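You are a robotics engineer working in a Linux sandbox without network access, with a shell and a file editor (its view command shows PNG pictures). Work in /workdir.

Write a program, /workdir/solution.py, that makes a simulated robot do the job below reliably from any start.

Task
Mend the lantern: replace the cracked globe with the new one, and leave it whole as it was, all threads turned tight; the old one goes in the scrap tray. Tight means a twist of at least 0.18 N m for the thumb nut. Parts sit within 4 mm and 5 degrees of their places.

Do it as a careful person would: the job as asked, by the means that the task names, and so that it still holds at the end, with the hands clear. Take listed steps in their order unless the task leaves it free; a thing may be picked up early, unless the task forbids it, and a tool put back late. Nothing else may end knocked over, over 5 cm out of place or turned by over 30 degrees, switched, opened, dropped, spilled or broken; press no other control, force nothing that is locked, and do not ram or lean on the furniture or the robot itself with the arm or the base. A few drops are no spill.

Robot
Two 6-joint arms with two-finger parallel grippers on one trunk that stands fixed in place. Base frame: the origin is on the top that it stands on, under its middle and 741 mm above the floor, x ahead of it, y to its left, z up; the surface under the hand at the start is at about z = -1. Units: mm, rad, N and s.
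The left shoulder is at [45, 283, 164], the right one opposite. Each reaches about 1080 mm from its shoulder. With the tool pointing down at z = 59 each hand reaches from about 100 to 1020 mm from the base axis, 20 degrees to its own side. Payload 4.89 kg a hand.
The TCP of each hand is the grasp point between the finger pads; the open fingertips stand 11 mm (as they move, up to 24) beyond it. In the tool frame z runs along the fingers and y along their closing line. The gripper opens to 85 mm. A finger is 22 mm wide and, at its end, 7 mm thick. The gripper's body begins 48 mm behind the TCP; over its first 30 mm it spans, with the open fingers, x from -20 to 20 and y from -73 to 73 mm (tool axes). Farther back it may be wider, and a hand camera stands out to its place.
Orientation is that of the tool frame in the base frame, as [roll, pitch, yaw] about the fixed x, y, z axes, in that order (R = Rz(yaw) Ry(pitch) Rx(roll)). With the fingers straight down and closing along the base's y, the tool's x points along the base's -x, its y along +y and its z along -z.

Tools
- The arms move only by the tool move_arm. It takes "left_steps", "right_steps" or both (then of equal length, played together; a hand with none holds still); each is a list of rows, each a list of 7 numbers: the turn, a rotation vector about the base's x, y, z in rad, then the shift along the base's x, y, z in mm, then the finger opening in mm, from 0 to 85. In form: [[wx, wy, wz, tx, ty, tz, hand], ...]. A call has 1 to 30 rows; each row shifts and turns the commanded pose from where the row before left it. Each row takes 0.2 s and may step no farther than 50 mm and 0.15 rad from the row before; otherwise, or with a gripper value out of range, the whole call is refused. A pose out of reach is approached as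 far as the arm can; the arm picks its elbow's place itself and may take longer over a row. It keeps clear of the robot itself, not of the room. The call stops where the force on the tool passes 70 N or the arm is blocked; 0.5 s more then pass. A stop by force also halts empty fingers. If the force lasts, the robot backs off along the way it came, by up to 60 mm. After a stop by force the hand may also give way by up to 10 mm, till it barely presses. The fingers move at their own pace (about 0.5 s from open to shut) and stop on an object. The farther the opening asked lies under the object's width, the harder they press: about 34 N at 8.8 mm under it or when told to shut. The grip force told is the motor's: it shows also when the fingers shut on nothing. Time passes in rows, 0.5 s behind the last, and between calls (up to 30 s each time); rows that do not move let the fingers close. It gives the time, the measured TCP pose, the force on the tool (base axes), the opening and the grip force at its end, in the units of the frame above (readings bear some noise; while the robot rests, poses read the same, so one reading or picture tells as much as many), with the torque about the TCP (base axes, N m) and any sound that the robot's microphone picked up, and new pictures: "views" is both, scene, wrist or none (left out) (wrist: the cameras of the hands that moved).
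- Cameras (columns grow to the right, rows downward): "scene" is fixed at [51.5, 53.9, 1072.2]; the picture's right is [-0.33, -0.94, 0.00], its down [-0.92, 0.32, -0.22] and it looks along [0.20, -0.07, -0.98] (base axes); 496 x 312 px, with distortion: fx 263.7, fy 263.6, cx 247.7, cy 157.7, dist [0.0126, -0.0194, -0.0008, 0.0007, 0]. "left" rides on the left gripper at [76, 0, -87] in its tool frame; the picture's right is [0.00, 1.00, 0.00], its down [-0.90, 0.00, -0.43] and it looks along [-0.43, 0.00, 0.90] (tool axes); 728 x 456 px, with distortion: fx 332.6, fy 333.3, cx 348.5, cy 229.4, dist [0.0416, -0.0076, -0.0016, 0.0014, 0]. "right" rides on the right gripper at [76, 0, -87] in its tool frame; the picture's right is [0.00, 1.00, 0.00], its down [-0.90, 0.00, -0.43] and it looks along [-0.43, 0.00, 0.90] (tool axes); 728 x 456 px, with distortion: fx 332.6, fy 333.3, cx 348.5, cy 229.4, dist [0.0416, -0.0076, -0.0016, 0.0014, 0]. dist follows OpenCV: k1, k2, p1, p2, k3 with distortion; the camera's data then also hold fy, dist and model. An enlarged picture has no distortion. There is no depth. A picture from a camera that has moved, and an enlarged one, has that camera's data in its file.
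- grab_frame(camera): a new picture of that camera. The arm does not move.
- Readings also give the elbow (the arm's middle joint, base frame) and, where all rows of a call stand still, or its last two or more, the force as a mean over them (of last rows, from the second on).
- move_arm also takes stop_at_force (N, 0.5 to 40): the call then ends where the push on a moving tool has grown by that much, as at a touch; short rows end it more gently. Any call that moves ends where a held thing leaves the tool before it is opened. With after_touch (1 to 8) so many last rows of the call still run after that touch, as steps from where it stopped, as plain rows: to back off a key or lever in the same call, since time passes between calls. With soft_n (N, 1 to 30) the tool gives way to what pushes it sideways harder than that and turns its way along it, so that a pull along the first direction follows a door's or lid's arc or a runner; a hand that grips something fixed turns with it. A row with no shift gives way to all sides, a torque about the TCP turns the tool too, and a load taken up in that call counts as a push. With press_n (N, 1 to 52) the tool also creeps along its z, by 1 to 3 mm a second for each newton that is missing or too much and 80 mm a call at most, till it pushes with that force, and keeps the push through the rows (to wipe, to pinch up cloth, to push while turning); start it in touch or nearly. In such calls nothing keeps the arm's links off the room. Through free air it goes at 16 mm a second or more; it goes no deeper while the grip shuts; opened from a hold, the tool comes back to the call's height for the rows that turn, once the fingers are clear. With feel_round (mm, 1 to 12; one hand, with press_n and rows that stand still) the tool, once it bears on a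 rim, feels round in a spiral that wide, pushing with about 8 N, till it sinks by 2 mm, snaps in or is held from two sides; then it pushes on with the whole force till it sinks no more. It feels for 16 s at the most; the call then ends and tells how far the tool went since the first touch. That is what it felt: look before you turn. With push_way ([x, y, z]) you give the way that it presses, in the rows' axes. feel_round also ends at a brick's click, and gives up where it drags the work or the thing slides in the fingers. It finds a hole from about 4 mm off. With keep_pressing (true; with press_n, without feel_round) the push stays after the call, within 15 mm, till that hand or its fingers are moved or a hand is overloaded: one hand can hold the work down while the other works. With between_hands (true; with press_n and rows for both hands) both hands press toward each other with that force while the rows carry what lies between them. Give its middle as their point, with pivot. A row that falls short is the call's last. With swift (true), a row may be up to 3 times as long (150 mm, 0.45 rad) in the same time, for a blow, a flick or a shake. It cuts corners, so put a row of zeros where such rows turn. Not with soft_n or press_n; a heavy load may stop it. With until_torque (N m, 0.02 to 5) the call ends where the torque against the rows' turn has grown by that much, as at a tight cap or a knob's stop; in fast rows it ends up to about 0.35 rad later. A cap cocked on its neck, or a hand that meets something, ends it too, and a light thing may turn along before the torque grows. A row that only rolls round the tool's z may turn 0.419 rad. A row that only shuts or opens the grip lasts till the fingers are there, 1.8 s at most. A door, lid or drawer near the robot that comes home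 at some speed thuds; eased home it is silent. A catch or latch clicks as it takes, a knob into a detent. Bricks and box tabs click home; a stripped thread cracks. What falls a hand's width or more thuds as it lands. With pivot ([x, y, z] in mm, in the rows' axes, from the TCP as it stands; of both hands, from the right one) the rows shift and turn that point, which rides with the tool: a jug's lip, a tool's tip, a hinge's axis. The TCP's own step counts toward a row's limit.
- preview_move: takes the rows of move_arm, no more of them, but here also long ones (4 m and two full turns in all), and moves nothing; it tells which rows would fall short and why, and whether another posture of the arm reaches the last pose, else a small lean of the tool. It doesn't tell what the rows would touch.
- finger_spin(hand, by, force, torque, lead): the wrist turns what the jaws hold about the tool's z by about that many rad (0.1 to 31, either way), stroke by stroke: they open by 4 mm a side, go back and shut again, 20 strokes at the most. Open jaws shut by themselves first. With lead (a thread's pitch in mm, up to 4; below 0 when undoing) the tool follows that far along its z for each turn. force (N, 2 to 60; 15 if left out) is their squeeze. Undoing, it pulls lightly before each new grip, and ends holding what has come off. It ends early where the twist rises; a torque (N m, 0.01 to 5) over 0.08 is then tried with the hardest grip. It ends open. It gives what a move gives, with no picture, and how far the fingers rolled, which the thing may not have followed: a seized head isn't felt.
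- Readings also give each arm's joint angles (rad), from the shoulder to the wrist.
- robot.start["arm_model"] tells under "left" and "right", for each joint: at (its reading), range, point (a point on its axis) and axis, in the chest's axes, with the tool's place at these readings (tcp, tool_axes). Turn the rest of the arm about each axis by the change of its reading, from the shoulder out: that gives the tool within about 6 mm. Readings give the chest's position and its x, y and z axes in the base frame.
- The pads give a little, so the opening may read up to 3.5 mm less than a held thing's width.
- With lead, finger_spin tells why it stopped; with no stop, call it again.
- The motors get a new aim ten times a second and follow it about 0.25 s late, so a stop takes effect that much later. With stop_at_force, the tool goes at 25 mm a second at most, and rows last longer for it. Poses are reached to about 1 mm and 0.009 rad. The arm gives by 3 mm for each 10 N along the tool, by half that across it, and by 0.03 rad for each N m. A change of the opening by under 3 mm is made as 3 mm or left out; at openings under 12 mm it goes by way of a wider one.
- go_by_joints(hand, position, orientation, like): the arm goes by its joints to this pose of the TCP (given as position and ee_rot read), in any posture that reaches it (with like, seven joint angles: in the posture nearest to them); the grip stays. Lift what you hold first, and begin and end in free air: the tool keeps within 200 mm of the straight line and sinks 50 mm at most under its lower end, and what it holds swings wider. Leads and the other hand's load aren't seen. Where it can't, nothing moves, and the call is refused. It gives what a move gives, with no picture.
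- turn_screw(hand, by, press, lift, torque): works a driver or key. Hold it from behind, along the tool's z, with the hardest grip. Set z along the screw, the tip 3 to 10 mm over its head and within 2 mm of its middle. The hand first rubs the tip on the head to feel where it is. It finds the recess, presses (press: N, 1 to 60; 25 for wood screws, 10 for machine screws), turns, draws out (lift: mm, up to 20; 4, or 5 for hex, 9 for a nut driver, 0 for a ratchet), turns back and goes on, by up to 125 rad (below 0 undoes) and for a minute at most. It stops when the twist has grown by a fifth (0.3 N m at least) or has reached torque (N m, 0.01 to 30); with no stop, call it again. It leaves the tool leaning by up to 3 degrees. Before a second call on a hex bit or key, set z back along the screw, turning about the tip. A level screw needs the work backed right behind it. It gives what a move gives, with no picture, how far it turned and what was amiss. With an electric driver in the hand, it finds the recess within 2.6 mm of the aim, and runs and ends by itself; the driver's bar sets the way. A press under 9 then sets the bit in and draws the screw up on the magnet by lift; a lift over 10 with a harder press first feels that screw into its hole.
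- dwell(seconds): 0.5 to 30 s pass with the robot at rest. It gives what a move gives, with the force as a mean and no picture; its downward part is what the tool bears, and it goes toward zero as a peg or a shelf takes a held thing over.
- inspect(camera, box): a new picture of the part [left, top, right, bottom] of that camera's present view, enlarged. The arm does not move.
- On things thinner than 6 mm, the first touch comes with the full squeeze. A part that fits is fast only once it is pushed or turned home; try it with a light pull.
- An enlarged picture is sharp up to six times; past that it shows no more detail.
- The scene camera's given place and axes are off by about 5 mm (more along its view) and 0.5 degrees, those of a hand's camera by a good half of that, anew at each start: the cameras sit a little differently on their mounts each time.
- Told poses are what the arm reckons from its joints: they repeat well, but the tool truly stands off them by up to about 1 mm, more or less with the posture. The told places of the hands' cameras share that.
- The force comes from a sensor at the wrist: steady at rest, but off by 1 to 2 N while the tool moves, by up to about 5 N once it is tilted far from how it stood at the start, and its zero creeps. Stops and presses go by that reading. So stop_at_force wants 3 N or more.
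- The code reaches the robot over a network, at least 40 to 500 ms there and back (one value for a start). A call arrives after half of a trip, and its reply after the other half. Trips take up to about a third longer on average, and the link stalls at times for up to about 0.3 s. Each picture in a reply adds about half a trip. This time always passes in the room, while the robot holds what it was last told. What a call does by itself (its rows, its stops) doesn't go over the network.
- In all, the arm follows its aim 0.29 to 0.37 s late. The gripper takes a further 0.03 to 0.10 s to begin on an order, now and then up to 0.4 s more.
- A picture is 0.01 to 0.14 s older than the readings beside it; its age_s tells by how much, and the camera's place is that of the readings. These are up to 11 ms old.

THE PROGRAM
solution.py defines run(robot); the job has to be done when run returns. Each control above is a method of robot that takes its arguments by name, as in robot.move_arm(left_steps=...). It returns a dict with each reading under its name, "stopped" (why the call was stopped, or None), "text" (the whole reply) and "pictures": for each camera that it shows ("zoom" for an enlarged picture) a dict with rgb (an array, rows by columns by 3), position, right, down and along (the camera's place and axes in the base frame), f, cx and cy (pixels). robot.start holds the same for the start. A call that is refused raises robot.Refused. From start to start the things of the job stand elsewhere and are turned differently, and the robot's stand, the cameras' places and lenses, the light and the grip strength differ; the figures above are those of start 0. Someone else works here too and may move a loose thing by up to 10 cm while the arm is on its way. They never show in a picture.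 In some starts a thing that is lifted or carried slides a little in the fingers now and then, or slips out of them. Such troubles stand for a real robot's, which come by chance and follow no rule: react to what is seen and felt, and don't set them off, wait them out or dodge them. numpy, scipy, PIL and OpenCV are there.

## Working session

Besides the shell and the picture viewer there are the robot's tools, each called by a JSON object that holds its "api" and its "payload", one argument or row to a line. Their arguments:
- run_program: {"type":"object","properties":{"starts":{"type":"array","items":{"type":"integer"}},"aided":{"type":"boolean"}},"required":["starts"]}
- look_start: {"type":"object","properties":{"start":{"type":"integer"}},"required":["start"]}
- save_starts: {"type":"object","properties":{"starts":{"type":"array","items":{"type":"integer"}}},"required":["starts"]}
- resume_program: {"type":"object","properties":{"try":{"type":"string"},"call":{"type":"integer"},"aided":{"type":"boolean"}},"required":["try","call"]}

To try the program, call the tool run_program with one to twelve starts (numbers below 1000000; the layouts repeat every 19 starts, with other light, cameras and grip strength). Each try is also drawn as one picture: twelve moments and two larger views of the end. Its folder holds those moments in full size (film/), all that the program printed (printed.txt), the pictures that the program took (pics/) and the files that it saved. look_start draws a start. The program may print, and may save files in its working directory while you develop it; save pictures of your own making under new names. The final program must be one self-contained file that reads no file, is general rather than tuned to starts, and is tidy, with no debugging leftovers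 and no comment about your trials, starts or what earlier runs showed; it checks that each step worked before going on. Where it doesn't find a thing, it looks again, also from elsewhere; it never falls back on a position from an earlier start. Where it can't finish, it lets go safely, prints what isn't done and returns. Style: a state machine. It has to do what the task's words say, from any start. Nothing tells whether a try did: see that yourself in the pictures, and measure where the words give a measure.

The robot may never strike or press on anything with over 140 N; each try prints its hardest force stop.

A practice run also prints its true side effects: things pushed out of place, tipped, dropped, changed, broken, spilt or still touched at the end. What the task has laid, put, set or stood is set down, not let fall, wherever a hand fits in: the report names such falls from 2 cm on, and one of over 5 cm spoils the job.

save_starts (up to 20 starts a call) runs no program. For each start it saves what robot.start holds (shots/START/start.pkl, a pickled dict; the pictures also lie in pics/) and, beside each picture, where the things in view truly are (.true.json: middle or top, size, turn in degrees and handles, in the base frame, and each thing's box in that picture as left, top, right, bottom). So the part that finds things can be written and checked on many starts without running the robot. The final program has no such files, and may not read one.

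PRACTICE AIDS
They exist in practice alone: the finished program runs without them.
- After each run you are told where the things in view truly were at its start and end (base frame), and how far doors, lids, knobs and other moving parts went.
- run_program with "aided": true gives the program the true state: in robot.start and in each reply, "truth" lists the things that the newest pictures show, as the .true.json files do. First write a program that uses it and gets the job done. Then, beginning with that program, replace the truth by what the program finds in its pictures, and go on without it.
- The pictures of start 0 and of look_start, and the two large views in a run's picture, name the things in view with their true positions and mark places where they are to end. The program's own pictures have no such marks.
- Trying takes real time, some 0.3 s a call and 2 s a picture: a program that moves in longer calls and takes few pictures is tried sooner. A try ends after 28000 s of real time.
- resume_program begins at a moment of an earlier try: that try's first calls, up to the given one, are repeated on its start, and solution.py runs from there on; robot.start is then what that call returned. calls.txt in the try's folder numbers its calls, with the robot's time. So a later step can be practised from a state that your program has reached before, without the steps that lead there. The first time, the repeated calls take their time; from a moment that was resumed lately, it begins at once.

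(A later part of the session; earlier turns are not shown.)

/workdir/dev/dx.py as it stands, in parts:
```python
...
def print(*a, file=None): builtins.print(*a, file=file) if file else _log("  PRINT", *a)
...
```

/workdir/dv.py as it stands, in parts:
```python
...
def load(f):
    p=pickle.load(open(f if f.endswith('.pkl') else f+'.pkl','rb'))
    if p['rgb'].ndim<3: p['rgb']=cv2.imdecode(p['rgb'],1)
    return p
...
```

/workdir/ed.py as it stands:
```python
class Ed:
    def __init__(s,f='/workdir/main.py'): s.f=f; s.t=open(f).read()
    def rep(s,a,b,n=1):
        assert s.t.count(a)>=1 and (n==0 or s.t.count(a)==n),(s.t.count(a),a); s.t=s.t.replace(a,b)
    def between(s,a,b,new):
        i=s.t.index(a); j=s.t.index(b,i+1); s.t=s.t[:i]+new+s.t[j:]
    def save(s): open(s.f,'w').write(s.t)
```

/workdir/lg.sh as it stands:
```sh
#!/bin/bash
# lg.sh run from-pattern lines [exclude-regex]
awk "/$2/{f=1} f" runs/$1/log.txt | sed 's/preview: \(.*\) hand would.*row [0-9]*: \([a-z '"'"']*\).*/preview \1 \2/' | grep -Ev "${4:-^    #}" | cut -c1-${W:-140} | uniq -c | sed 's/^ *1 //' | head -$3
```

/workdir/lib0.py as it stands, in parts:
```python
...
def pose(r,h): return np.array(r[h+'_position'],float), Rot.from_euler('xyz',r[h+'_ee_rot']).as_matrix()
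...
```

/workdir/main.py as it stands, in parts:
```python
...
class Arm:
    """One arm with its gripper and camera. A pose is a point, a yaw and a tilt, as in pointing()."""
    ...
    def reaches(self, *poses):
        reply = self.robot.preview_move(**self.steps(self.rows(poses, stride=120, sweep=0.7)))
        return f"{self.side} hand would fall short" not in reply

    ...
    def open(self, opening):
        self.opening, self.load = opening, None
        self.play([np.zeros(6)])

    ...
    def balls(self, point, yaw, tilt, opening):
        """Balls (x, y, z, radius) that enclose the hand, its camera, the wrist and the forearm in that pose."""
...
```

View /workdir/runs/033_start4/film/06_729s.png

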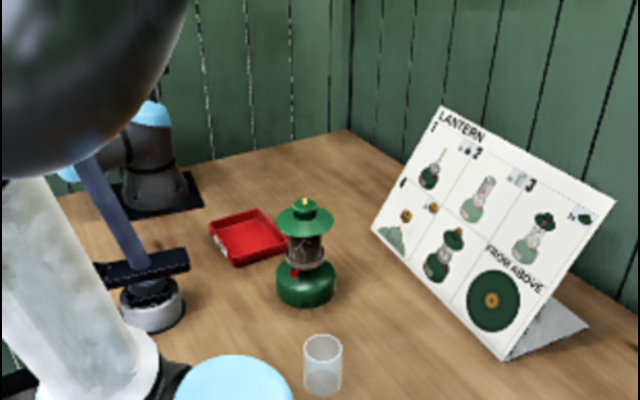

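```bash
cd /workdir; grep -n "blocked" runs/020_start7/log.txt | cut -c1-250; tail -3 runs/033_start4/printed.txt | cut -c1-300; cat runs/033_start4/aim.txt | head -20 | cut -c1-400
```

```text
109:    #134 219s r 18 {'stop_at_force': 6} [272.1, -51.6, 42.9] j-2.14 F [-1.0, -0.2, -1.3] T -0.04 g 44.5 0.1 d): the arm was blocked (forearm on someth 
13 of 14 ["thumb nut intray #303 FAIL the step 'recover' was needed too often [29.0, 125.0, 4.0] 0"]
0 -0.60 -0.20 -0.30
0 -0.20 -0.20 -0.30
0 0.70 0.10 0.50
0 -0.60 -0.30 -0.30
0 -0.40 0.20 -0.10
0 0.30 0.20 0.10
0 0.20 0.30 0.50
0 0.30 -0.10 0.10
0 0.21 -0.07 -0.13
0 0.30 0.20 -0.40
0 0.40 -0.10 -0.10
0 -0.29 -0.21 0.10
0 0.10 0.50 -0.20
0 1.00 0.22 0.10
0 0.50 0.40 0.00
0 0.40 0.50 -0.00
0 0.08 0.55 0.10
0 -0.60 0.00 0.00
0 -0.30 1.10 0.50
0 0.59 0.13 0.30
```

```bash
cd /workdir; cat > solution.py <<'EOF'
def run(robot):
    print(robot.start["text"][:1500])
    robot.grab_frame(camera="scene")
    robot.grab_frame(camera="right")
    robot.grab_frame(camera="left")
EOF
```

```text
(no output)
```

{"api": "resume_program", "payload": {
  "try": "033_start4",
  "call": 366
}}

```text
start 4: the program ran to its end; ended at 646 s after 3 calls; force stops 0; side effects: none; picture: runs/034_start4/film.png
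truly, at the start (base frame, mm): hire lantern middle [274.0, -41.0, 98.0], turned -142.0 degrees; new globe middle [220.0, -255.0, 34.0], turned 0.0 degrees; lantern hood middle [274.0, -41.0, 168.0], turned -142.0 degrees; thumb nut middle [274.0, -41.0, 193.0], turned -142.0 degrees; cracked globe middle [274.0, -41.0, 114.0], turned -142.0 degrees; scrap tray inside top [213.0, 146.0, 0.0], turned -82.0 degrees; lantern leaflet middle [584.0, -112.0, 129.0], turned -87.0 degrees
truly, at the end (base frame, mm): hire lantern middle [273.0, -42.0, 98.0], turned -141.0 degrees; new globe middle [220.0, -255.0, 34.0], turned 0.0 degrees; lantern hood middle [274.0, -42.0, 168.0], turned -141.0 degrees; thumb nut middle [29.0, 125.0, 4.0], turned 71.0 degrees; cracked globe middle [274.0, -42.0, 114.0], turned -141.0 degrees; scrap tray inside top [213.0, 146.0, 0.0], turned -82.0 degrees; scrap tray middle [213.0, 146.0, 11.0], turned -82.0 degrees
clock: 644.0
left_position: [29.5, 124.3, 347.7]
left_ee_rot: [-3.14, -0.007, 1.936]
left_ft_force: [-0.1, -1.7, 0.8]
left_torque: [0.24, -0.02, -0.03]
left_finger_gap: 85.2
left_grip_force: 0.0
left_joint angles: [1.204, -0.545, 0.0, 1.955, 1.403, 1.569, -0.002]
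left_elbow: [-25.0, 623.1, 528.0]
right_position: [60.2, -204.1, 689.8]
right_ee_rot: [-3.138, -0.002, -2.243]
right_ft_force: [-0.7, 0.6, 0.0]
right_torque: [-0.1, -0.12, -0.02]
right_finger_gap: 85.2
right_grip_force: 0.0
right_joint angles: [0.904, -0.23, 0.0, 0.674, 0.44, 1.574, 0.007]
right_elbow: [-6.0, -491.9, 578.1]
left joints allow a turn about the tool's z of: [2.967, -2.967]
the left forearm leant on something, up to 43 N
chest position: [0.1, 0.0, 164.1]
chest axes: [[1.0, 0.0, 0.0], [0.0, 1.0, 0.0], [0.0, 0.0, 1.0]]
hardest press of base, trunk or arm so far: 33 N
stops so far: 2
stopped in row 4 (left hand): the arm was blocked; the commanded pose is now the measured one
```

```bash
cd /workdir; ls runs/034_start4/pics; python3 -c "
from PIL import Image
import glob
fs=sorted(glob.glob('runs/034_start4/pics/*.png'))
ims=[Image.open(f).convert('RGB').resize((728,456)) for f in fs]
W=Image.new('RGB',(728*2,456*2))
for i,m in enumerate(ims[-3:]): W.paste(m,((i%2)*728,(i//2)*456))
W.save('view/a.png')"
```

```text
414_scene.json
414_scene.png
415_right.json
415_right.png
416_left.json
416_left.png
```

View /workdir/view/a.png

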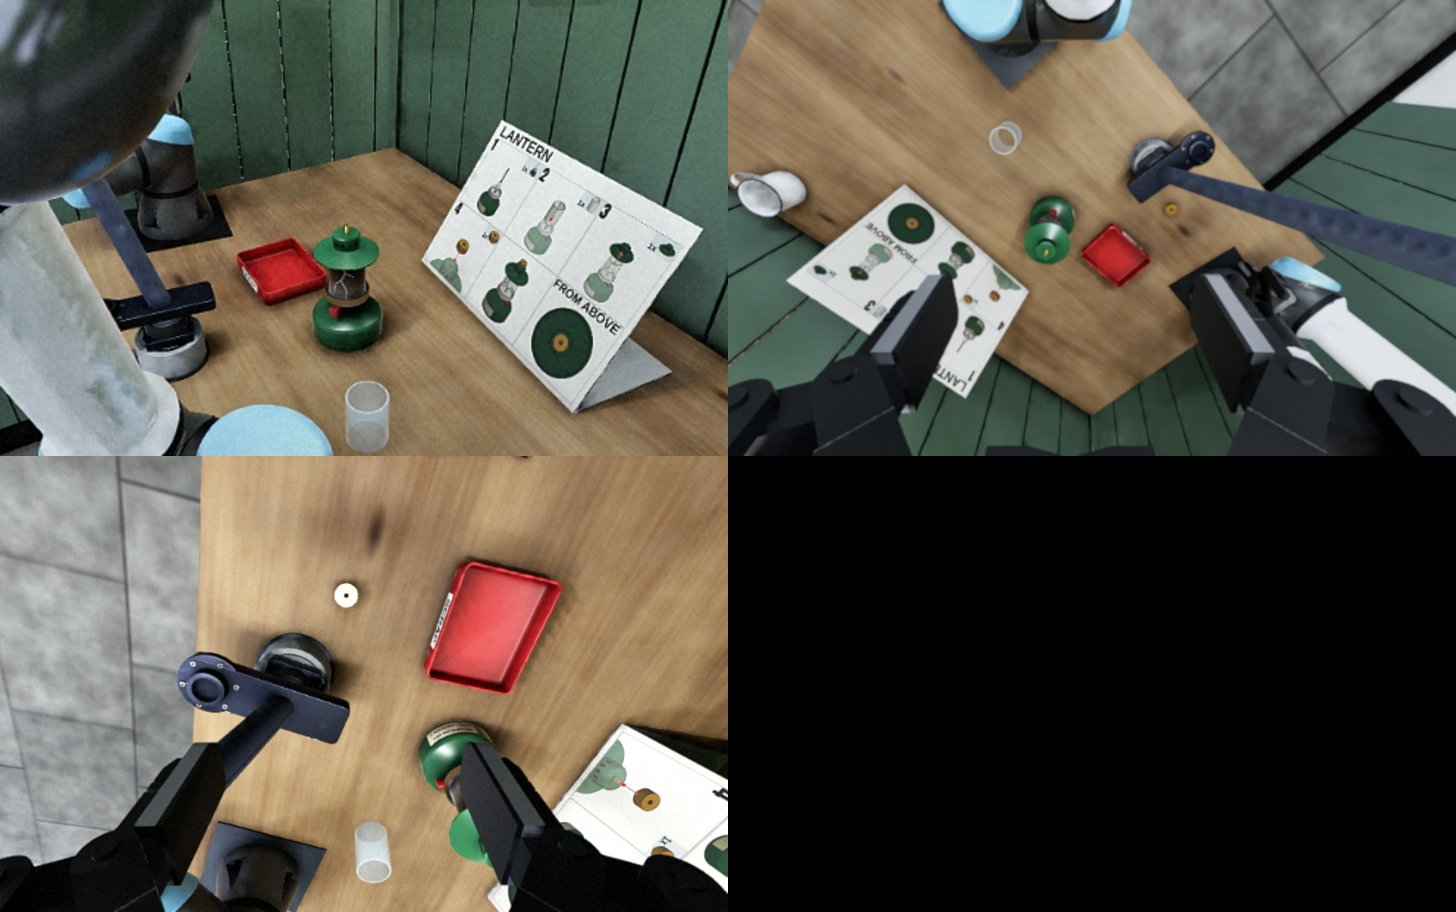

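View /workdir/runs/034_start4/film.png

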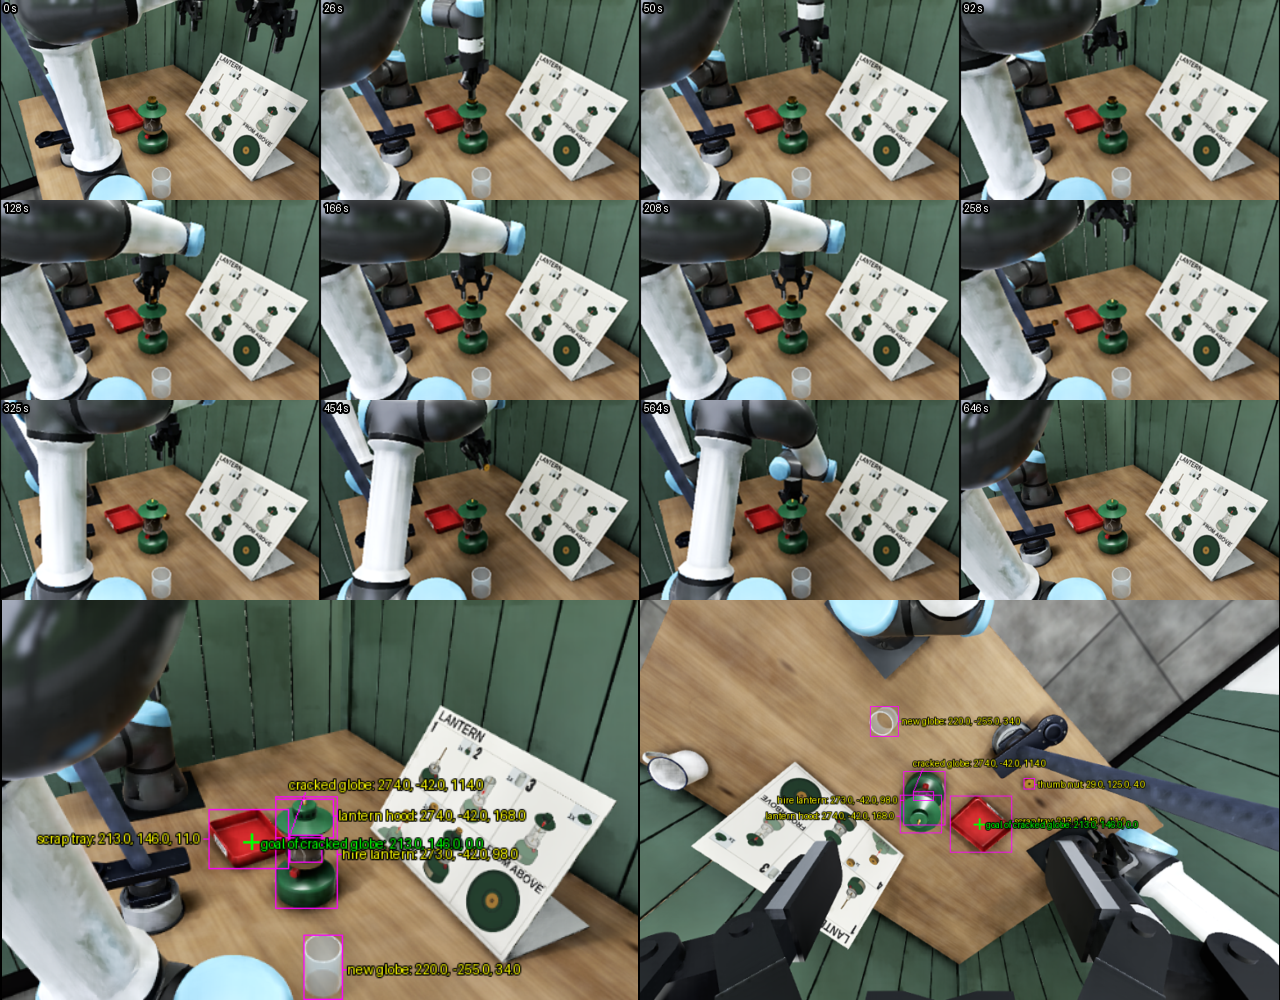

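```bash
cd /workdir; cat > t11.py <<'EOF'
import json,numpy as np
d=json.load(open('runs/034_start4/pics/415_right.json'))
print({k:v for k,v in d.items() if k!='rgb'})
def on(px,z=-4):
    ray=np.array(d['right'])*(px[0]-d['cx'])/d['f']+np.array(d['down'])*(px[1]-d['cy'])/d['f']+np.array(d['along'])
    o=np.array(d['position']); return (o+ray*(z-o[2])/ray[2]).round()
for p in [(362,413),(597,258),(470,335),(370,30),(150,270)]: print(p,on(p))
EOF
python3 t11.py; ls shots | head -50 | tr '\n' ' '; cat dev/harness.py | head -120
```

```text
{'position': [13.0, -263.1, 775.6], 'right': [-0.7826, 0.6226, -0.0046], 'down': [0.5612, 0.7085, 0.4279], 'along': [0.2696, 0.3322, -0.9038], 'f': 332.6, 'cx': 348.5, 'cy': 229.4, 'fy': 333.3, 'dist': [0.0416, -0.0076, -0.0016, 0.0014, 0], 'model': 'radial', 'age_s': 0.098}
(362, 413) [652. 611.  -4.]
(597, 258) [-226.  506.   -4.]
(470, 335) [177. 532.  -4.]
(370, 30) [ -66. -298.   -4.]
(150, 270) [ 753. -220.   -4.]
0 1 10 1006 105 11 12 13 14 15 16 17 18 19 2 20 2007 21 22 23 24 3 30008 4 40009 45 5 500010 6 600011 65 7 8 85 9 

# ======================= DEV HARNESS (not part of the final program)
import pickle as _pk, sys as _sys, time as _time
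_T = {}; _Y0 = {}; _LOG = []; _N = [0]; _JOB = [None]; _LAST = {}
_NAME = {"thumb nut": "thumb nut", "hood": "lantern hood", "cracked globe": "cracked globe", "new globe": "new globe"}
def _log(*a):
    with open("log.txt", "a") as f: print(*a, file=f)
np.set_printoptions(precision=1, suppress=True, linewidth=200)
class _Spy:
    def __init__(s, robot):
        s._r = robot; s.start = robot.start; s.Refused = robot.Refused; s.n = 0; s.clock = 0; s._note(robot.start)
    def _note(s, r):
        t = r.get("truth")
        if t:
            if isinstance(t, dict): t = t.get("things", t)
            for x in t: _T[x["name"]] = x; _Y0.setdefault(x["name"], x["yaw"])
            j = _JOB[0]; held = j and j.arm and j.arm.load and _NAME[j.arm.load.name]
            for n, x in _T.items():
                c = np.array(x.get("centre", x.get("top")))
                if n != held and n in _LAST and np.abs(c - _LAST[n]).max() > 2.5: _log("   MOVED", n, _LAST[n], c, x.get("tilt"))
                _LAST[n] = c
    def __getattr__(s, name):
        def call(**k):
            _hook(s, name, k)
            r = getattr(s._r, name)(**k); s.n += 1; s._note(r); s.clock = r.get("clock", s.clock)
            if name == "move_arm":
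                h = "left" if "left_steps" in k else "right"
                _log("    #%d %.0fs" % (s.n, s.clock), h[0], len(k[h + "_steps"]), {a: b for a, b in k.items() if "steps" not in a} or "", r[h + "_position"], "j%.2f" % r[h + "_joint angles"][-1],
                     "F", r[h + "_ft_force"], "T", r[h + "_torque"][2], "g", r[h + "_finger_gap"], r[h + "_grip_force"], (r["stopped"] or "")[28:70], r.get("heard", ""))
            elif name == "preview_move" and "short" in r["text"]: _log("    preview:", r["text"][:130])
            return r
        return call
def _hook(spy, name, k): pass
_vinit = View.__init__
def _vi(self, picture, tcp, tool, gap, mount):
    _vinit(self, picture, tcp, tool, gap, mount); _N[0] += 1; self.id = _N[0]
    p = dict(picture); p["rgb"] = cv2.imencode(".jpg", p["rgb"], [cv2.IMWRITE_JPEG_QUALITY, 98, cv2.IMWRITE_JPEG_SAMPLING_FACTOR, cv2.IMWRITE_JPEG_SAMPLING_FACTOR_444])[1]
    j = _JOB[0]
    self.rec = dict(args=(p, tcp, tool, gap, mount), truth=dict(_T), state=j.now, part=j.part and j.part.name, level=j.bench.level, stack=[q.name for q in j.bench.stack], calls=[],
                    load=j.arm and j.arm.load and (j.arm.load.name, j.arm.load_place))
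    _pk.dump(self.rec, open("v%03d.pkl" % self.id, "wb"))
View.__init__ = _vi
def _true(shape, guess):
    j = _JOB[0]
    ps = [q for q in (NUT, HOOD, OLD_GLOBE, NEW_GLOBE) if q.shape == shape and _NAME[q.name] in _T]
    p = min(ps, key=lambda q: apart(_T[_NAME[q.name]]["centre"], guess)) if ps else None
    x = _T.get(_NAME[p.name] if p else "hire lantern")
    if not x: return None, "?"
    return np.array(x["centre"]) - (p.height if p else 203) / 2 * UP, (p.name if p else "rod" if shape == ROD_TIP else "lantern")
_locate, _bm, _fit = locate, best_match, fit
_S = {}
def best_match(*a, **k):
    r = _bm(*a, **k); _S["score"] = max(_S.get("score", 0), r[1]); return r
def fit(*a, **k):
    r = _fit(*a, **k); _S["fit"] = r; return r
def locate(view, shape, guess, reach, *a, **k):
    _S.clear(); r = _locate(view, shape, guess, reach, *a, **k); t, name = _true(shape, guess)
    view.rec["calls"].append((name, guess, reach, a, k, t)); _pk.dump(view.rec, open("v%03d.pkl" % view.id, "wb"))
    _log("  LOC v%03d %s %s score %.2f support %.2f" % (view.id, _JOB[0].now, name, _S["score"], _S["fit"][1]), "NONE" if r is None else "", _S["fit"][0], "err", None if t is None else _S["fit"][0] - t)
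    if CHEAT and t is not None and apart(t, guess) < reach and abs(t[2] - guess[2]) < 15 and (r is None or np.abs(r - t).max() > 2.5):
        print("CHEAT v%03d" % view.id, _JOB[0].now, name, "none" if r is None else r - t); return t
    return r
_fl, _fy = find_loose, find_toppled
def find_toppled(view, part, lean, centre, reach):
    r = _fy(view, part, lean, centre, reach); x = _T.get(_NAME[part.name])
    if lean == part.lying or r[0] > (0.85 if part in GLOBES else 0.5):
        _log("  %s v%03d %s reach %d score %.2f yaw %.0f" % ("TOPPLED" if lean == part.lying else "PROPPED %.0f" % np.degrees(lean), view.id, part.name, reach, r[0], np.degrees(r[1][2])), "err", x and (r[1][0] - x["centre"])[:2], "tilt", x and (x.get("tilt"), x["yaw"]))
    return r
def find_loose(view, part, *a):
    r = _fl(view, part, *a); x = _T.get(_NAME[part.name])
    if r and x and (15 < abs(np.degrees(r[1]) - x.get("tilt", 0)) < (165 if part in GLOBES else 200) or apart(r[0], x["centre"]) > 6): _log("  WRONG v%03d" % view.id, part.name, r, (x["centre"], x.get("tilt"), x["yaw"]))
    return r
_sm = solve_mount
def solve_mount(*a):
    r = _sm(*a); _log("  MOUNT", r[0] * [1, 1, 1, 1e3, 1e3, 1e3], r[1], "misfit %.2f" % r[2]); return r
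def _wrap_state(name):
    f = getattr(Job, name)
    def g(self):
        self.now = name; _log("STATE", name, self.part and self.part.name, self.goal and self.goal.name, self.arm and self.arm.side, "#%d %.0fs" % (self.robot.n, self.robot.clock))
        if name == "search" and _T: x = _T.get(_NAME[self.part.name]); _log("  LOST", x and (x["name"], x["centre"], x.get("tilt")))
        try: return f(self)
        except Exception as e: _log("  EXC", repr(e)); raise
    setattr(Job, name, g)
for _s in State:
    if hasattr(Job, _s.name.lower()): _wrap_state(_s.name.lower())
def _after(job): pass
_fa = Arm.follow_aim
def _fa2(self, rows, reset):
    p = self.aim[0] + sum(r[3:] for r in rows)
    if not reset: open("aim.txt", "a").write("%d %.2f %.2f %.2f\n" % (bool(self.load), *(self.point - p)))
    _fa(self, rows, reset)
Arm.follow_aim = _fa2
def run(robot):
    spy = _Spy(robot); job = _JOB[0] = Job(spy); job.now = "init"; job.run(); _after(job)
    if _T: _log("YAW0", _Y0)
    if _T: _log("END", [(n, x.get("centre"), x.get("tilt"), x["yaw"]) for n, x in _T.items()])
```

```bash
cd /workdir; cat >> t11.py <<'EOF'
for p in [(542,188),(727,50)]: print('floor',p,on(p,-741))
import pickle, main as M
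class R: start=pickle.load(open('shots/4/start.pkl','rb'))
a=M.Arm(R,'left'); print(a.base, a.sidestep, a.balls(np.array([29.5,124.3,347.7]),0,0,85)[-1])
for side in ('left','right'):
  a=M.Arm(R,side)
  for z in (20,300,420):
    print(side,'z',z)
    for x in (0,50,100,150,200,250,300):
        print(x,[int(a.balls(np.array([x,y*np.sign(a.base[1]),z],float),0,0,85)[-1][1]) for y in range(0,320,40)])
EOF
python3 t11.py | tail -52
```

```text
(150, 270) [ 753. -220.   -4.]
floor (542, 188) [-391.  695. -741.]
floor (727, 50) [-1216.   613.  -741.]
[ 60.1 420.  164.1] -134.07126 [-18.94567441 627.00676882 526.76372719  60.        ]
left z 20
0 [344, 379, 417, 463, 518, 592, 690, 748]
50 [350, 384, 423, 467, 521, 588, 658, 573]
100 [352, 385, 420, 460, 505, 553, 585, 471]
150 [350, 380, 412, 446, 479, 509, 517, 444]
200 [346, 373, 401, 429, 453, 471, 471, 431]
250 [340, 365, 390, 412, 431, 444, 444, 425]
300 [334, 357, 379, 398, 415, 426, 429, 422]
left z 300
0 [506, 547, 589, 629, 667, 700, 723, 714]
50 [507, 548, 586, 622, 653, 672, 666, 561]
100 [502, 539, 573, 603, 623, 627, 596, 466]
150 [490, 523, 552, 575, 586, 579, 540, 442]
200 [474, 503, 527, 544, 550, 538, 503, 433]
250 [456, 481, 501, 514, 517, 506, 477, 429]
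300 [437, 459, 476, 487, 489, 481, 460, 426]
left z 420
0 [499, 538, 575, 611, 643, 671, 691, 684]
50 [501, 538, 573, 604, 630, 646, 640, 548]
100 [496, 530, 561, 586, 603, 605, 577, 462]
150 [485, 516, 542, 561, 570, 563, 528, 440]
200 [470, 497, 519, 534, 538, 527, 494, 432]
250 [452, 476, 495, 507, 509, 498, 472, 428]
300 [434, 455, 472, 482, 484, 475, 456, 425]
right z 20
0 [-344, -379, -417, -462, -518, -592, -690, -748]
50 [-350, -384, -423, -467, -521, -588, -658, -574]
100 [-351, -385, -420, -460, -505, -553, -585, -472]
150 [-350, -380, -412, -446, -479, -509, -517, -444]
200 [-345, -373, -401, -428, -453, -471, -471, -431]
250 [-340, -365, -390, -412, -431, -444, -444, -425]
300 [-334, -357, -379, -398, -415, -426, -429, -422]
right z 300
0 [-506, -547, -589, -629, -667, -700, -723, -714]
50 [-507, -547, -586, -622, -653, -672, -666, -562]
100 [-502, -539, -573, -603, -623, -627, -596, -467]
150 [-490, -523, -552, -575, -586, -579, -541, -443]
200 [-474, -503, -527, -544, -550, -539, -503, -433]
250 [-456, -481, -501, -514, -517, -506, -478, -429]
300 [-437, -459, -476, -487, -489, -481, -460, -426]
right z 420
0 [-499, -538, -575, -611, -643, -671, -691, -684]
50 [-501, -538, -573, -604, -630, -646, -640, -549]
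100 [-496, -530, -561, -586, -603, -605, -578, -462]
150 [-485, -516, -542, -561, -570, -563, -528, -440]
200 [-470, -497, -519, -534, -538, -527, -494, -432]
250 [-452, -476, -495, -507, -509, -498, -472, -428]
300 [-434, -455, -472, -482, -484, -475, -456, -425]
```

```bash
cd /workdir; W=150 ./lg.sh 033_start5 "#740" 60 "^    #|search lantern|search rod|preview"
```

```text
  INJECT cracked globe lantern -0.5 [ 169.8 -221.4  167.6]
STATE recover cracked globe TABLE right #742 1347s
STATE search cracked globe TABLE right #745 1351s
  LOST ('cracked globe', [75.0, -262.0, 22.0], 90)
  LOC v156 search new globe score 0.79 support 1.00  [ 235.9 -279.9   -6.5] err [-0.1  2.1 -0. ]
  LOC v157 search thumb nut score 0.90 support 1.00  [319.4  50.5  -6.5] err [-1.6  1.5  0.5]
  LOC v158 search hood score 0.90 support 1.00  [393.9 216.3  -6.6] err [-1.1  1.3  0.4]
  LOC v159 search new globe score 0.02 support 0.19 NONE [ 195.4 -184.8   -6.5] err [-40.6  97.2   0. ]
  TOPPLED v159 cracked globe reach 25 score 0.00 yaw 0 err [98.8 60.8] tilt (90, -67.0)
  LOC v161 search cracked globe score 0.18 support 0.70 NONE [ 10.6 -28.5  -6.5] err [-64.4 233.5   9. ]
  TOPPLED v161 cracked globe reach 10 score 0.39 yaw 180 err [-74.1 240.3] tilt (90, -67.0)
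  TOPPLED v160 cracked globe reach 260 score 0.64 yaw 22 err [-0.6  1.4] tilt (90, -67.0)
  LOC v162 search cracked globe score 0.15 support 0.81 NONE [  83.5 -255.4   -6.5] err [8.5 6.6 9. ]
  TOPPLED v162 cracked globe reach 19 score 0.64 yaw -158 err [-0.6  1.4] tilt (90, -67.0)
STATE approach cracked globe TABLE right #767 1374s
  LOC v163 approach cracked globe score 0.09 support 0.73 NONE [  76.5 -254.5   -6.5] err [1.5 7.5 9. ]
  TOPPLED v163 cracked globe reach 40 score 0.28 yaw -52 err [ 7.1 19. ] tilt (90, -67.0)
STATE search cracked globe TABLE right #771 1380s
  LOST ('cracked globe', [75.0, -262.0, 22.0], 90)
  LOC v167 search new globe score 0.82 support 1.00  [ 236.1 -280.2   -6.6] err [ 0.1  1.8 -0.1]
  LOC v168 search thumb nut score 0.88 support 1.00  [319.8  50.2  -6.5] err [-1.2  1.2  0.5]
  LOC v169 search hood score 0.86 support 1.00  [394.  216.3  -6.6] err [-1.   1.3  0.4]
  LOC v170 search cracked globe score 0.18 support 0.83 NONE [  85.4 -254.4   -6.5] err [10.4  7.6  9. ]
  TOPPLED v170 cracked globe reach 25 score 0.89 yaw 23 err [-1.2  1.4] tilt (90, -67.0)
STATE approach cracked globe TABLE right #790 1403s
  LOC v171 approach cracked globe score 0.13 support 0.73 NONE [  77.2 -255.6   -6.5] err [2.2 6.4 9. ]
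  TOPPLED v171 cracked globe reach 40 score 0.39 yaw 27 err [0.6 0. ] tilt (90, -67.0)
STATE search cracked globe TABLE right #794 1406s
  LOST ('cracked globe', [75.0, -262.0, 22.0], 90)
  LOC v175 search new globe score 0.83 support 1.00  [ 236.2 -280.1   -6.5] err [ 0.2  1.9 -0. ]
  LOC v176 search thumb nut score 0.85 support 1.00  [319.5  50.4  -6.5] err [-1.5  1.4  0.5]
  LOC v177 search hood score 0.87 support 1.00  [394.1 216.3  -6.6] err [-0.9  1.3  0.4]
  LOC v178 search cracked globe score 0.18 support 0.81 NONE [  84.8 -255.4   -6.5] err [9.8 6.6 9. ]
  TOPPLED v178 cracked globe reach 25 score 0.86 yaw 23 err [-0.6  2.1] tilt (90, -67.0)
STATE approach cracked globe TABLE right #813 1430s
  LOC v179 approach cracked globe score 0.15 support 0.75 NONE [  76.8 -254.9   -6.5] err [1.8 7.1 9. ]
  TOPPLED v179 cracked globe reach 40 score 0.35 yaw 121 err [20.1 -2.6] tilt (90, -67.0)
STATE search cracked globe TABLE right #817 1433s
  LOST ('cracked globe', [75.0, -262.0, 22.0], 90)
  LOC v183 search new globe score 0.79 support 1.00  [ 236.  -280.2   -6.5] err [-0.   1.8 -0. ]
  LOC v184 search thumb nut score 0.91 support 1.00  [319.5  50.3  -6.5] err [-1.5  1.3  0.5]
  LOC v185 search hood score 0.85 support 1.00  [394.  216.3  -6.6] err [-1.   1.3  0.4]
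  LOC v186 search cracked globe score 0.19 support 0.86 NONE [  85.4 -254.8   -6.5] err [10.4  7.2  9. ]
  TOPPLED v186 cracked globe reach 25 score 0.87 yaw -157 err [-0.6  1.4] tilt (90, -67.0)
STATE approach cracked globe TABLE right #836 1457s
  LOC v187 approach cracked globe score 0.12 support 0.69 NONE [  78.6 -259.2   -6.5] err [3.6 2.8 9. ]
  TOPPLED v187 cracked globe reach 40 score 0.36 yaw 23 err [-1.2  1.4] tilt (90, -67.0)
STATE search cracked globe TABLE right #840 1460s
  LOST ('cracked globe', [75.0, -262.0, 22.0], 90)
  LOC v191 search new globe score 0.83 support 0.99  [ 236.1 -280.    -6.5] err [ 0.1  2.  -0. ]
  LOC v192 search thumb nut score 0.92 support 1.00  [319.4  50.3  -6.5] err [-1.6  1.3  0.5]
  LOC v193 search hood score 0.85 support 1.00  [393.8 216.5  -6.6] err [-1.2  1.5  0.4]
  LOC v194 search cracked globe score 0.16 support 0.84 NONE [  85.3 -255.4   -6.5] err [10.3  6.6  9. ]
  TOPPLED v194 cracked globe reach 25 score 0.87 yaw -157 err [-0.6  1.4] tilt (90, -67.0)
STATE approach cracked globe TABLE right #859 1484s
  LOC v195 approach cracked globe score 0.14 support 0.81 NONE [  79.5 -259.2   -6.5] err [4.5 2.8 9. ]
  TOPPLED v195 cracked globe reach 40 score 0.42 yaw -153 err [ 0.1 -0.2] tilt (90, -67.0)
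STATE search cracked globe TABLE right #863 1487s
  LOST ('cracked globe', [75.0, -262.0, 22.0], 90)
  LOC v199 search new globe score 0.80 support 1.00  [ 236.1 -280.3   -6.5] err [ 0.1  1.7 -0. ]
```

```bash
cd /workdir; W=150 ./lg.sh 033_start5 "#1101" 44 "^    #|search lantern|search rod|preview"; grep -h "^OUT" runs/033_start5/log.txt | grep FAIL
```

```text
  INJECT new globe leaflet -0.5 [340.7 -59.  167.4]
   MOVED new globe [213.  42.  22.] [ 90. -19.  22.] 90
STATE recover new globe TABLE right #1103 1814s
STATE search new globe TABLE right #1106 1818s
  LOST ('new globe', [90.0, -19.0, 22.0], 90)
  LOC v270 search thumb nut score 0.90 support 1.00  [320.9  51.9  -6.5] err [-1.1  1.9  0.5]
  LOC v271 search hood score 0.90 support 1.00  [394.1 216.5  -6.6] err [-0.9  1.5  0.4]
  LOC v272 search new globe score 0.02 support 0.29 NONE [375.6 -85.   -6.5] err [285.6 -66.   10. ]
  TOPPLED v272 new globe reach 25 score 0.00 yaw 0 err [268.9 -51.8] tilt (90, 27.0)
  TOPPLED v273 new globe reach 260 score 0.11 yaw -86 err [167.3 -42.2] tilt (90, 27.0)
  LOC v275 search cracked globe score 0.20 support 0.65 NONE [ 123.4 -225.1   -6.5] err [50.4 36.9  9. ]
  TOPPLED v275 new globe reach 10 score 0.12 yaw 103 err [  26.9 -202.6] tilt (90, 27.0)
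  TOPPLED v274 new globe reach 260 score 0.34 yaw -73 err [   6.7 -245.6] tilt (90, 27.0)
  LOC v276 search cracked globe score 0.19 support 0.85 NONE [  97.8 -254.6   -6.5] err [24.8  7.4  9. ]
  TOPPLED v276 new globe reach 19 score 0.86 yaw -158 err [ -15.4 -242.4] tilt (90, 27.0)
  WRONG v276 new globe (array([  74.6, -261.4,   -6.5]), 1.5707963267948966, np.float64(-2.7597214744986505)) ([90.0, -19.0, 21.0], 90, 27.0)
STATE approach new globe TABLE right #1128 1843s
  LOC v277 approach cracked globe score 0.11 support 0.73 NONE [  74.6 -255.5   -6.5] err [1.6 6.5 9. ]
  TOPPLED v277 new globe reach 40 score 0.26 yaw -154 err [ -11.4 -210.4] tilt (90, 27.0)
STATE search new globe TABLE right #1132 1850s
  LOST ('new globe', [90.0, -19.0, 21.0], 90)
  LOC v281 search thumb nut score 0.95 support 1.00  [321.1  52.   -6.5] err [-0.9  2.   0.5]
  LOC v282 search hood score 0.90 support 1.00  [393.9 216.4  -6.6] err [-1.1  1.4  0.4]
  LOC v283 search cracked globe score 0.17 support 0.81 NONE [  83.5 -255.2   -6.5] err [10.5  6.8  9. ]
  TOPPLED v283 new globe reach 25 score 0.86 yaw -159 err [ -17.7 -240.7] tilt (90, 26.0)
  WRONG v283 new globe (array([  72.3, -260.7,   -6.5]), 1.5707963267948966, np.float64(-2.7693701005846143)) ([90.0, -20.0, 21.0], 90, 26.0)
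STATE approach new globe TABLE right #1148 1868s
  LOC v284 approach cracked globe score 0.11 support 0.73 NONE [  77.3 -259.5   -6.5] err [4.3 2.5 9. ]
  TOPPLED v284 new globe reach 40 score 0.27 yaw -155 err [ -25.7 -215.9] tilt (90, 26.0)
STATE search new globe TABLE right #1152 1872s
  LOST ('new globe', [90.0, -20.0, 21.0], 90)
  LOC v288 search thumb nut score 0.92 support 1.00  [321.1  51.9  -6.5] err [-0.9  1.9  0.5]
  LOC v289 search hood score 0.84 support 1.00  [394.1 216.5  -6.6] err [-0.9  1.5  0.4]
  LOC v290 search cracked globe score 0.16 support 0.88 NONE [  83.3 -255.6   -6.5] err [10.3  6.4  9. ]
  TOPPLED v290 new globe reach 25 score 0.87 yaw 21 err [ -17.  -241.4] tilt (90, 26.0)
  WRONG v290 new globe (array([  73. , -261.4,   -6.5]), 1.5707963267948966, np.float64(0.3722225530051789)) ([90.0, -20.0, 21.0], 90, 26.0)
STATE approach new globe TABLE right #1168 1892s
  LOC v291 approach cracked globe score 0.10 support 0.63 NONE [  69.  -236.9   -6.5] err [-4.  25.1  9. ]
  TOPPLED v291 new globe reach 40 score 0.26 yaw 130 err [  -9.  -225.4] tilt (90, 26.0)
STATE search new globe TABLE right #1172 1896s
  LOST ('new globe', [90.0, -20.0, 21.0], 90)
  LOC v295 search thumb nut score 0.91 support 1.00  [321.4  51.9  -6.5] err [-0.6  1.9  0.5]
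  LOC v296 search hood score 0.85 support 1.00  [394.  216.5  -6.6] err [-1.   1.5  0.4]
  LOC v297 search cracked globe score 0.17 support 0.85 NONE [  83.  -255.3   -6.5] err [10.   6.7  9. ]
OUT cracked globe lantern #740 FAIL the step 'search' was needed too often [75.0, -262.0, 22.0] 90
OUT new globe leaflet #1101 FAIL the step 'search' was needed too often [90.0, -20.0, 21.0] 90
```

```bash
cd /workdir; python3 -c "
import pickle,cv2,numpy as np
ims=[]
for n in (162,163,171,186):
    r=pickle.load(open('runs/033_start5/v%03d.pkl'%n,'rb')); im=cv2.imdecode(r['args'][0]['rgb'],1); ims.append(cv2.resize(im,(640,400))[...,::-1]); print(r['args'][1])
cv2.imwrite('view/a.png',np.vstack([np.hstack(ims[:2]),np.hstack(ims[2:])]))"
```

```text
[ 174.2 -201.8  412.6]
[  74.8 -260.4  293.4]
[  74.6 -260.7  293.4]
[ 131.1 -195.3  413.4]
```

View /workdir/view/a.png

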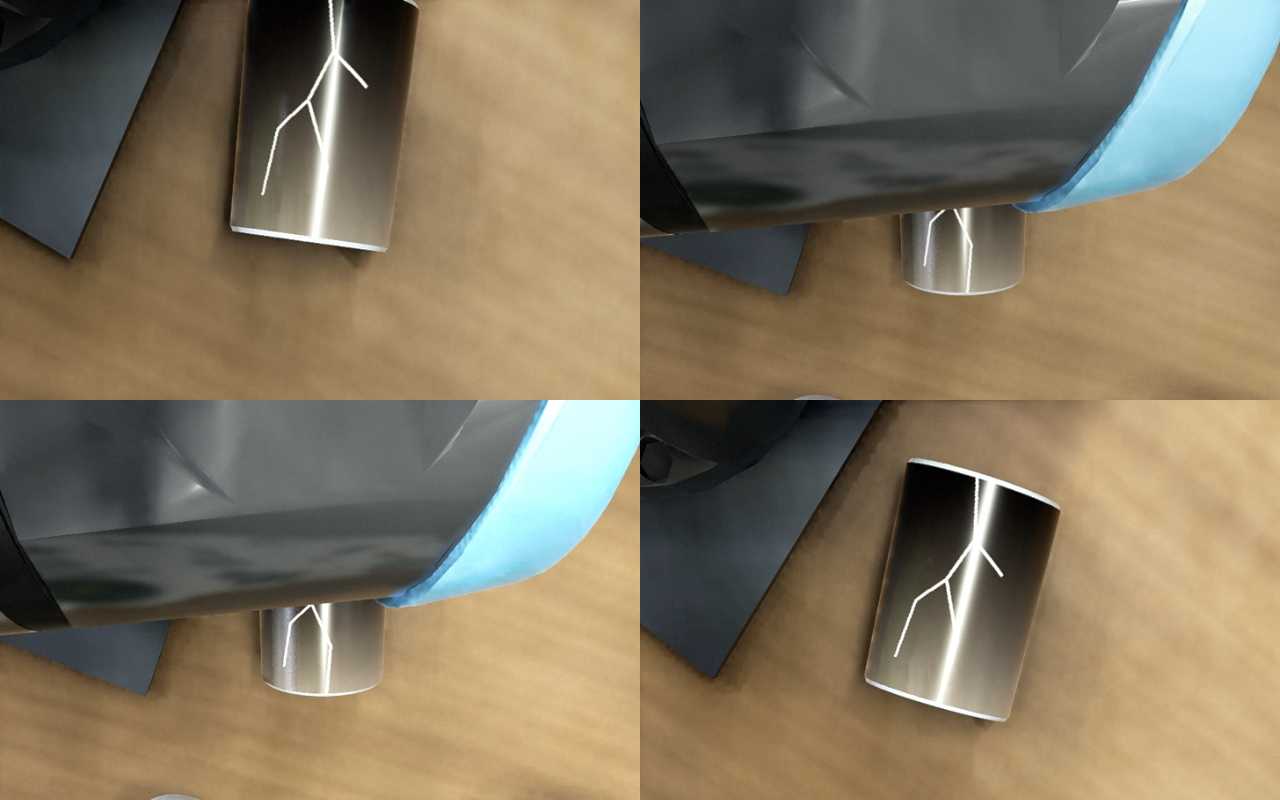

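```bash
cd /workdir; cat > e16.py <<'EOF'
from ed import Ed
e=Ed()
e.rep('''UPPER_ARM, FOREARM, KNUCKLE =''','''ELBOW_ROOM = 600        # to either side, since a wall may stand beside the table
UPPER_ARM, FOREARM, KNUCKLE =''')
e.rep('''    def reaches(self, *poses):
''','''    def reaches(self, *poses):
        if any(abs(self.balls(*pose, self.opening)[-1, 1]) > ELBOW_ROOM for pose in poses):
            return False
''')
e.rep('''"""Balls (x, y, z, radius) that enclose the hand, its camera, the wrist and the forearm in that pose."""''',
 '''"""Balls (x, y, z, radius) that enclose the hand, its camera and the arm up to the elbow in that pose."""''')
e.save()
EOF
python3 - <<'EOF'
import pickle, numpy as np, main as M
class R: start=pickle.load(open('shots/4/start.pkl','rb'))
a=M.Arm(R,'left')
for z in (20,300):
  print(z)
  for x in (200,300,400,500,600,700,800):
    print(x,[int(a.balls(np.array([x,y,z],float),0,0,85)[-1][1]) for y in range(300,760,50)])
EOF
grep -h "^OUT" runs/033_start14/log.txt | grep FAIL; grep -h "truly\|END" runs/033_start14/log.txt | cut -c1-700
```

```text
20
200 [386, 199, 41, 0, 21, 122, 234, 320, 384, 435]
300 [413, 382, 344, 320, 320, 340, 372, 408, 444, 479]
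400 [420, 420, 418, 418, 423, 434, 450, 471, 495, 520]
500 [423, 433, 443, 453, 464, 477, 493, 510, 531, 552]
600 [424, 439, 454, 469, 484, 500, 517, 536, 555, 576]
700 [425, 443, 461, 479, 496, 514, 533, 552, 573, 594]
800 [425, 445, 465, 485, 504, 524, 544, 565, 586, 607]
300
200 [383, 220, 72, 37, 53, 82, 120, 163, 210, 260]
300 [404, 342, 280, 233, 208, 205, 220, 246, 280, 319]
400 [413, 386, 359, 335, 320, 316, 322, 337, 360, 389]
500 [418, 410, 401, 394, 390, 391, 399, 412, 430, 454]
600 [421, 424, 427, 430, 435, 442, 453, 468, 486, 507]
700 [423, 433, 444, 454, 465, 478, 493, 510, 530, 552]
800 [424, 440, 456, 472, 488, 506, 524, 545, 569, 596]
OUT thumb nut intray #381 FAIL the step 'search' was needed too often [321.0, 100.0, 7.0] 180
OUT new globe tray #1140 FAIL the new globe was not found [757.0, -102.0, 23.0] 90
```

```bash
cd /workdir; python3 e16.py; W=150 ./lg.sh 033_start14 "#381" 60 "search lantern|search rod" | sed -n 14,50p; grep -n "tray" runs/033_start14/log.txt | head -3 | cut -c1-200
```

```text
    #398 719s l 11  [329.3, 165.3, 415.2] j0.00 F [0.1, -0.2, 0.1] T -0.02 g 85.1 0.1  
  LOC v092 search thumb nut score 0.11 support 0.19 NONE [353.1 170.7  -0.8] err [32.1 69.7  0.2]
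  TOPPLED v092 thumb nut reach 25 score 0.00 yaw 0 err [ 7.8 64.8] tilt (180, -146.0)
  LOC v094 search thumb nut score 0.88 support 0.83  [319.4 102.3  -0.8] err [-1.6  1.3  0.2]
STATE approach thumb nut TABLE left #401 719s
    #402 724s l 8  [215.1, 309.2, 659.6] j-0.13 F [0.3, -0.2, -0.1] T -0.03 g 85.1 0.1  
    #403 726s l 8  [60.1, 204.1, 690.4] j0.00 F [0.3, 0.2, 0.5] T -0.01 g 85.1 0.1  
    preview left the arm would meet the robot's body
    #407 735s l 22  [320.3, 102.8, 295.0] j2.34 F [-0.2, 0.0, 0.5] T -0.03 g 85.1 0.1  
  LOC v095 approach thumb nut score 0.88 support 0.89  [320.7  99.8  -0.8] err [-0.3 -1.2  0.2]
STATE grasp thumb nut TABLE left #408 735s
    #409 738s l 6  [321.1, 110.7, 295.0] j2.03 F [0.1, 0.3, -0.9] T 0.01 g 44.8 0.0  
    #410 740s l 6  [319.5, 110.9, 109.4] j2.03 F [0.5, 0.0, -0.1] T 0.0 g 44.5 0.0  
    #411 746s l 18 {'stop_at_force': 6} [319.7, 110.7, 36.5] j2.03 F [0.0, -0.1, -0.8] T 0.02 g 44.8 0.0 ): the force on the tool changed by as muc 
  EXC Setback('the hand met something on the way down to the thumb nut')
  PRINT Setback: the hand met something on the way down to the thumb nut.
STATE recover thumb nut TABLE left #411 746s
    #412 747s l 1  [319.7, 110.7, 36.4] j2.03 F [0.1, 0.1, -0.8] T 0.01 g 44.8 0.1  
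    #413 750s l 9  [319.5, 111.1, 295.2] j2.03 F [0.4, -0.2, -0.9] T -0.02 g 44.8 0.2  
    #414 751s l 1  [319.6, 111.3, 295.7] j2.03 F [0.2, 0.0, -1.1] T -0.01 g 85.1 0.2  
STATE search thumb nut TABLE left #414 751s
  LOST ('thumb nut', [321.0, 100.0, 7.0], 180)
    #416 757s l 23  [242.8, -16.6, 414.6] j0.01 F [0.4, 0.1, -0.4] T -0.03 g 85.1 0.0  
    #420 761s l 6  [308.8, 155.6, 414.7] j-0.00 F [-0.3, -0.3, 0.2] T -0.01 g 85.1 0.0  
    #423 766s l 10  [192.6, -224.1, 414.5] j0.00 F [-0.3, -0.1, 0.6] T -0.03 g 85.1 0.1  
  LOC v099 search new globe score 0.78 support 1.00  [ 193.2 -224.2   -4.8] err [ 0.2  0.8 -0.3]
    #426 770s l 9  [321.7, 101.0, 414.3] j-0.01 F [-0.4, -0.9, 0.6] T -0.02 g 85.1 0.1  
  LOC v100 search thumb nut score 0.98 support 0.93  [319.3 101.4  -0.8] err [-1.7  1.4  0.2]
STATE approach thumb nut TABLE left #427 770s
    #428 773s l 9  [214.5, 310.1, 659.4] j-0.14 F [0.4, -0.6, 0.0] T -0.03 g 85.1 0.0  
    #429 776s l 8  [59.6, 205.0, 689.3] j0.00 F [0.5, 0.0, 0.3] T -0.03 g 85.1 0.0  
  PRINT No hand gets at the thumb nut where it seems to be.
STATE search thumb nut TABLE right #429 776s
  LOST ('thumb nut', [321.0, 100.0, 7.0], 180)
    #431 782s r 17  [245.1, -16.7, 415.2] j0.00 F [0.0, -0.4, 0.1] T -0.01 g 85.1 0.0  
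    #435 786s r 6  [310.2, 155.6, 415.1] j0.00 F [0.1, -0.4, 0.5] T -0.01 g 85.1 0.0  
    #438 791s r 10  [193.6, -224.0, 415.4] j0.00 F [0.0, 0.3, 0.1] T -0.01 g 85.1 0.0  
96:  INJECT thumb nut intray 0.5 [312.  152.  185.5]
275:  INJECT thumb nut tray -0.5 [343.6 291.2 156.7]
366:  INJECT thumb nut intray 0.5 [310.  156.  186.9]
```

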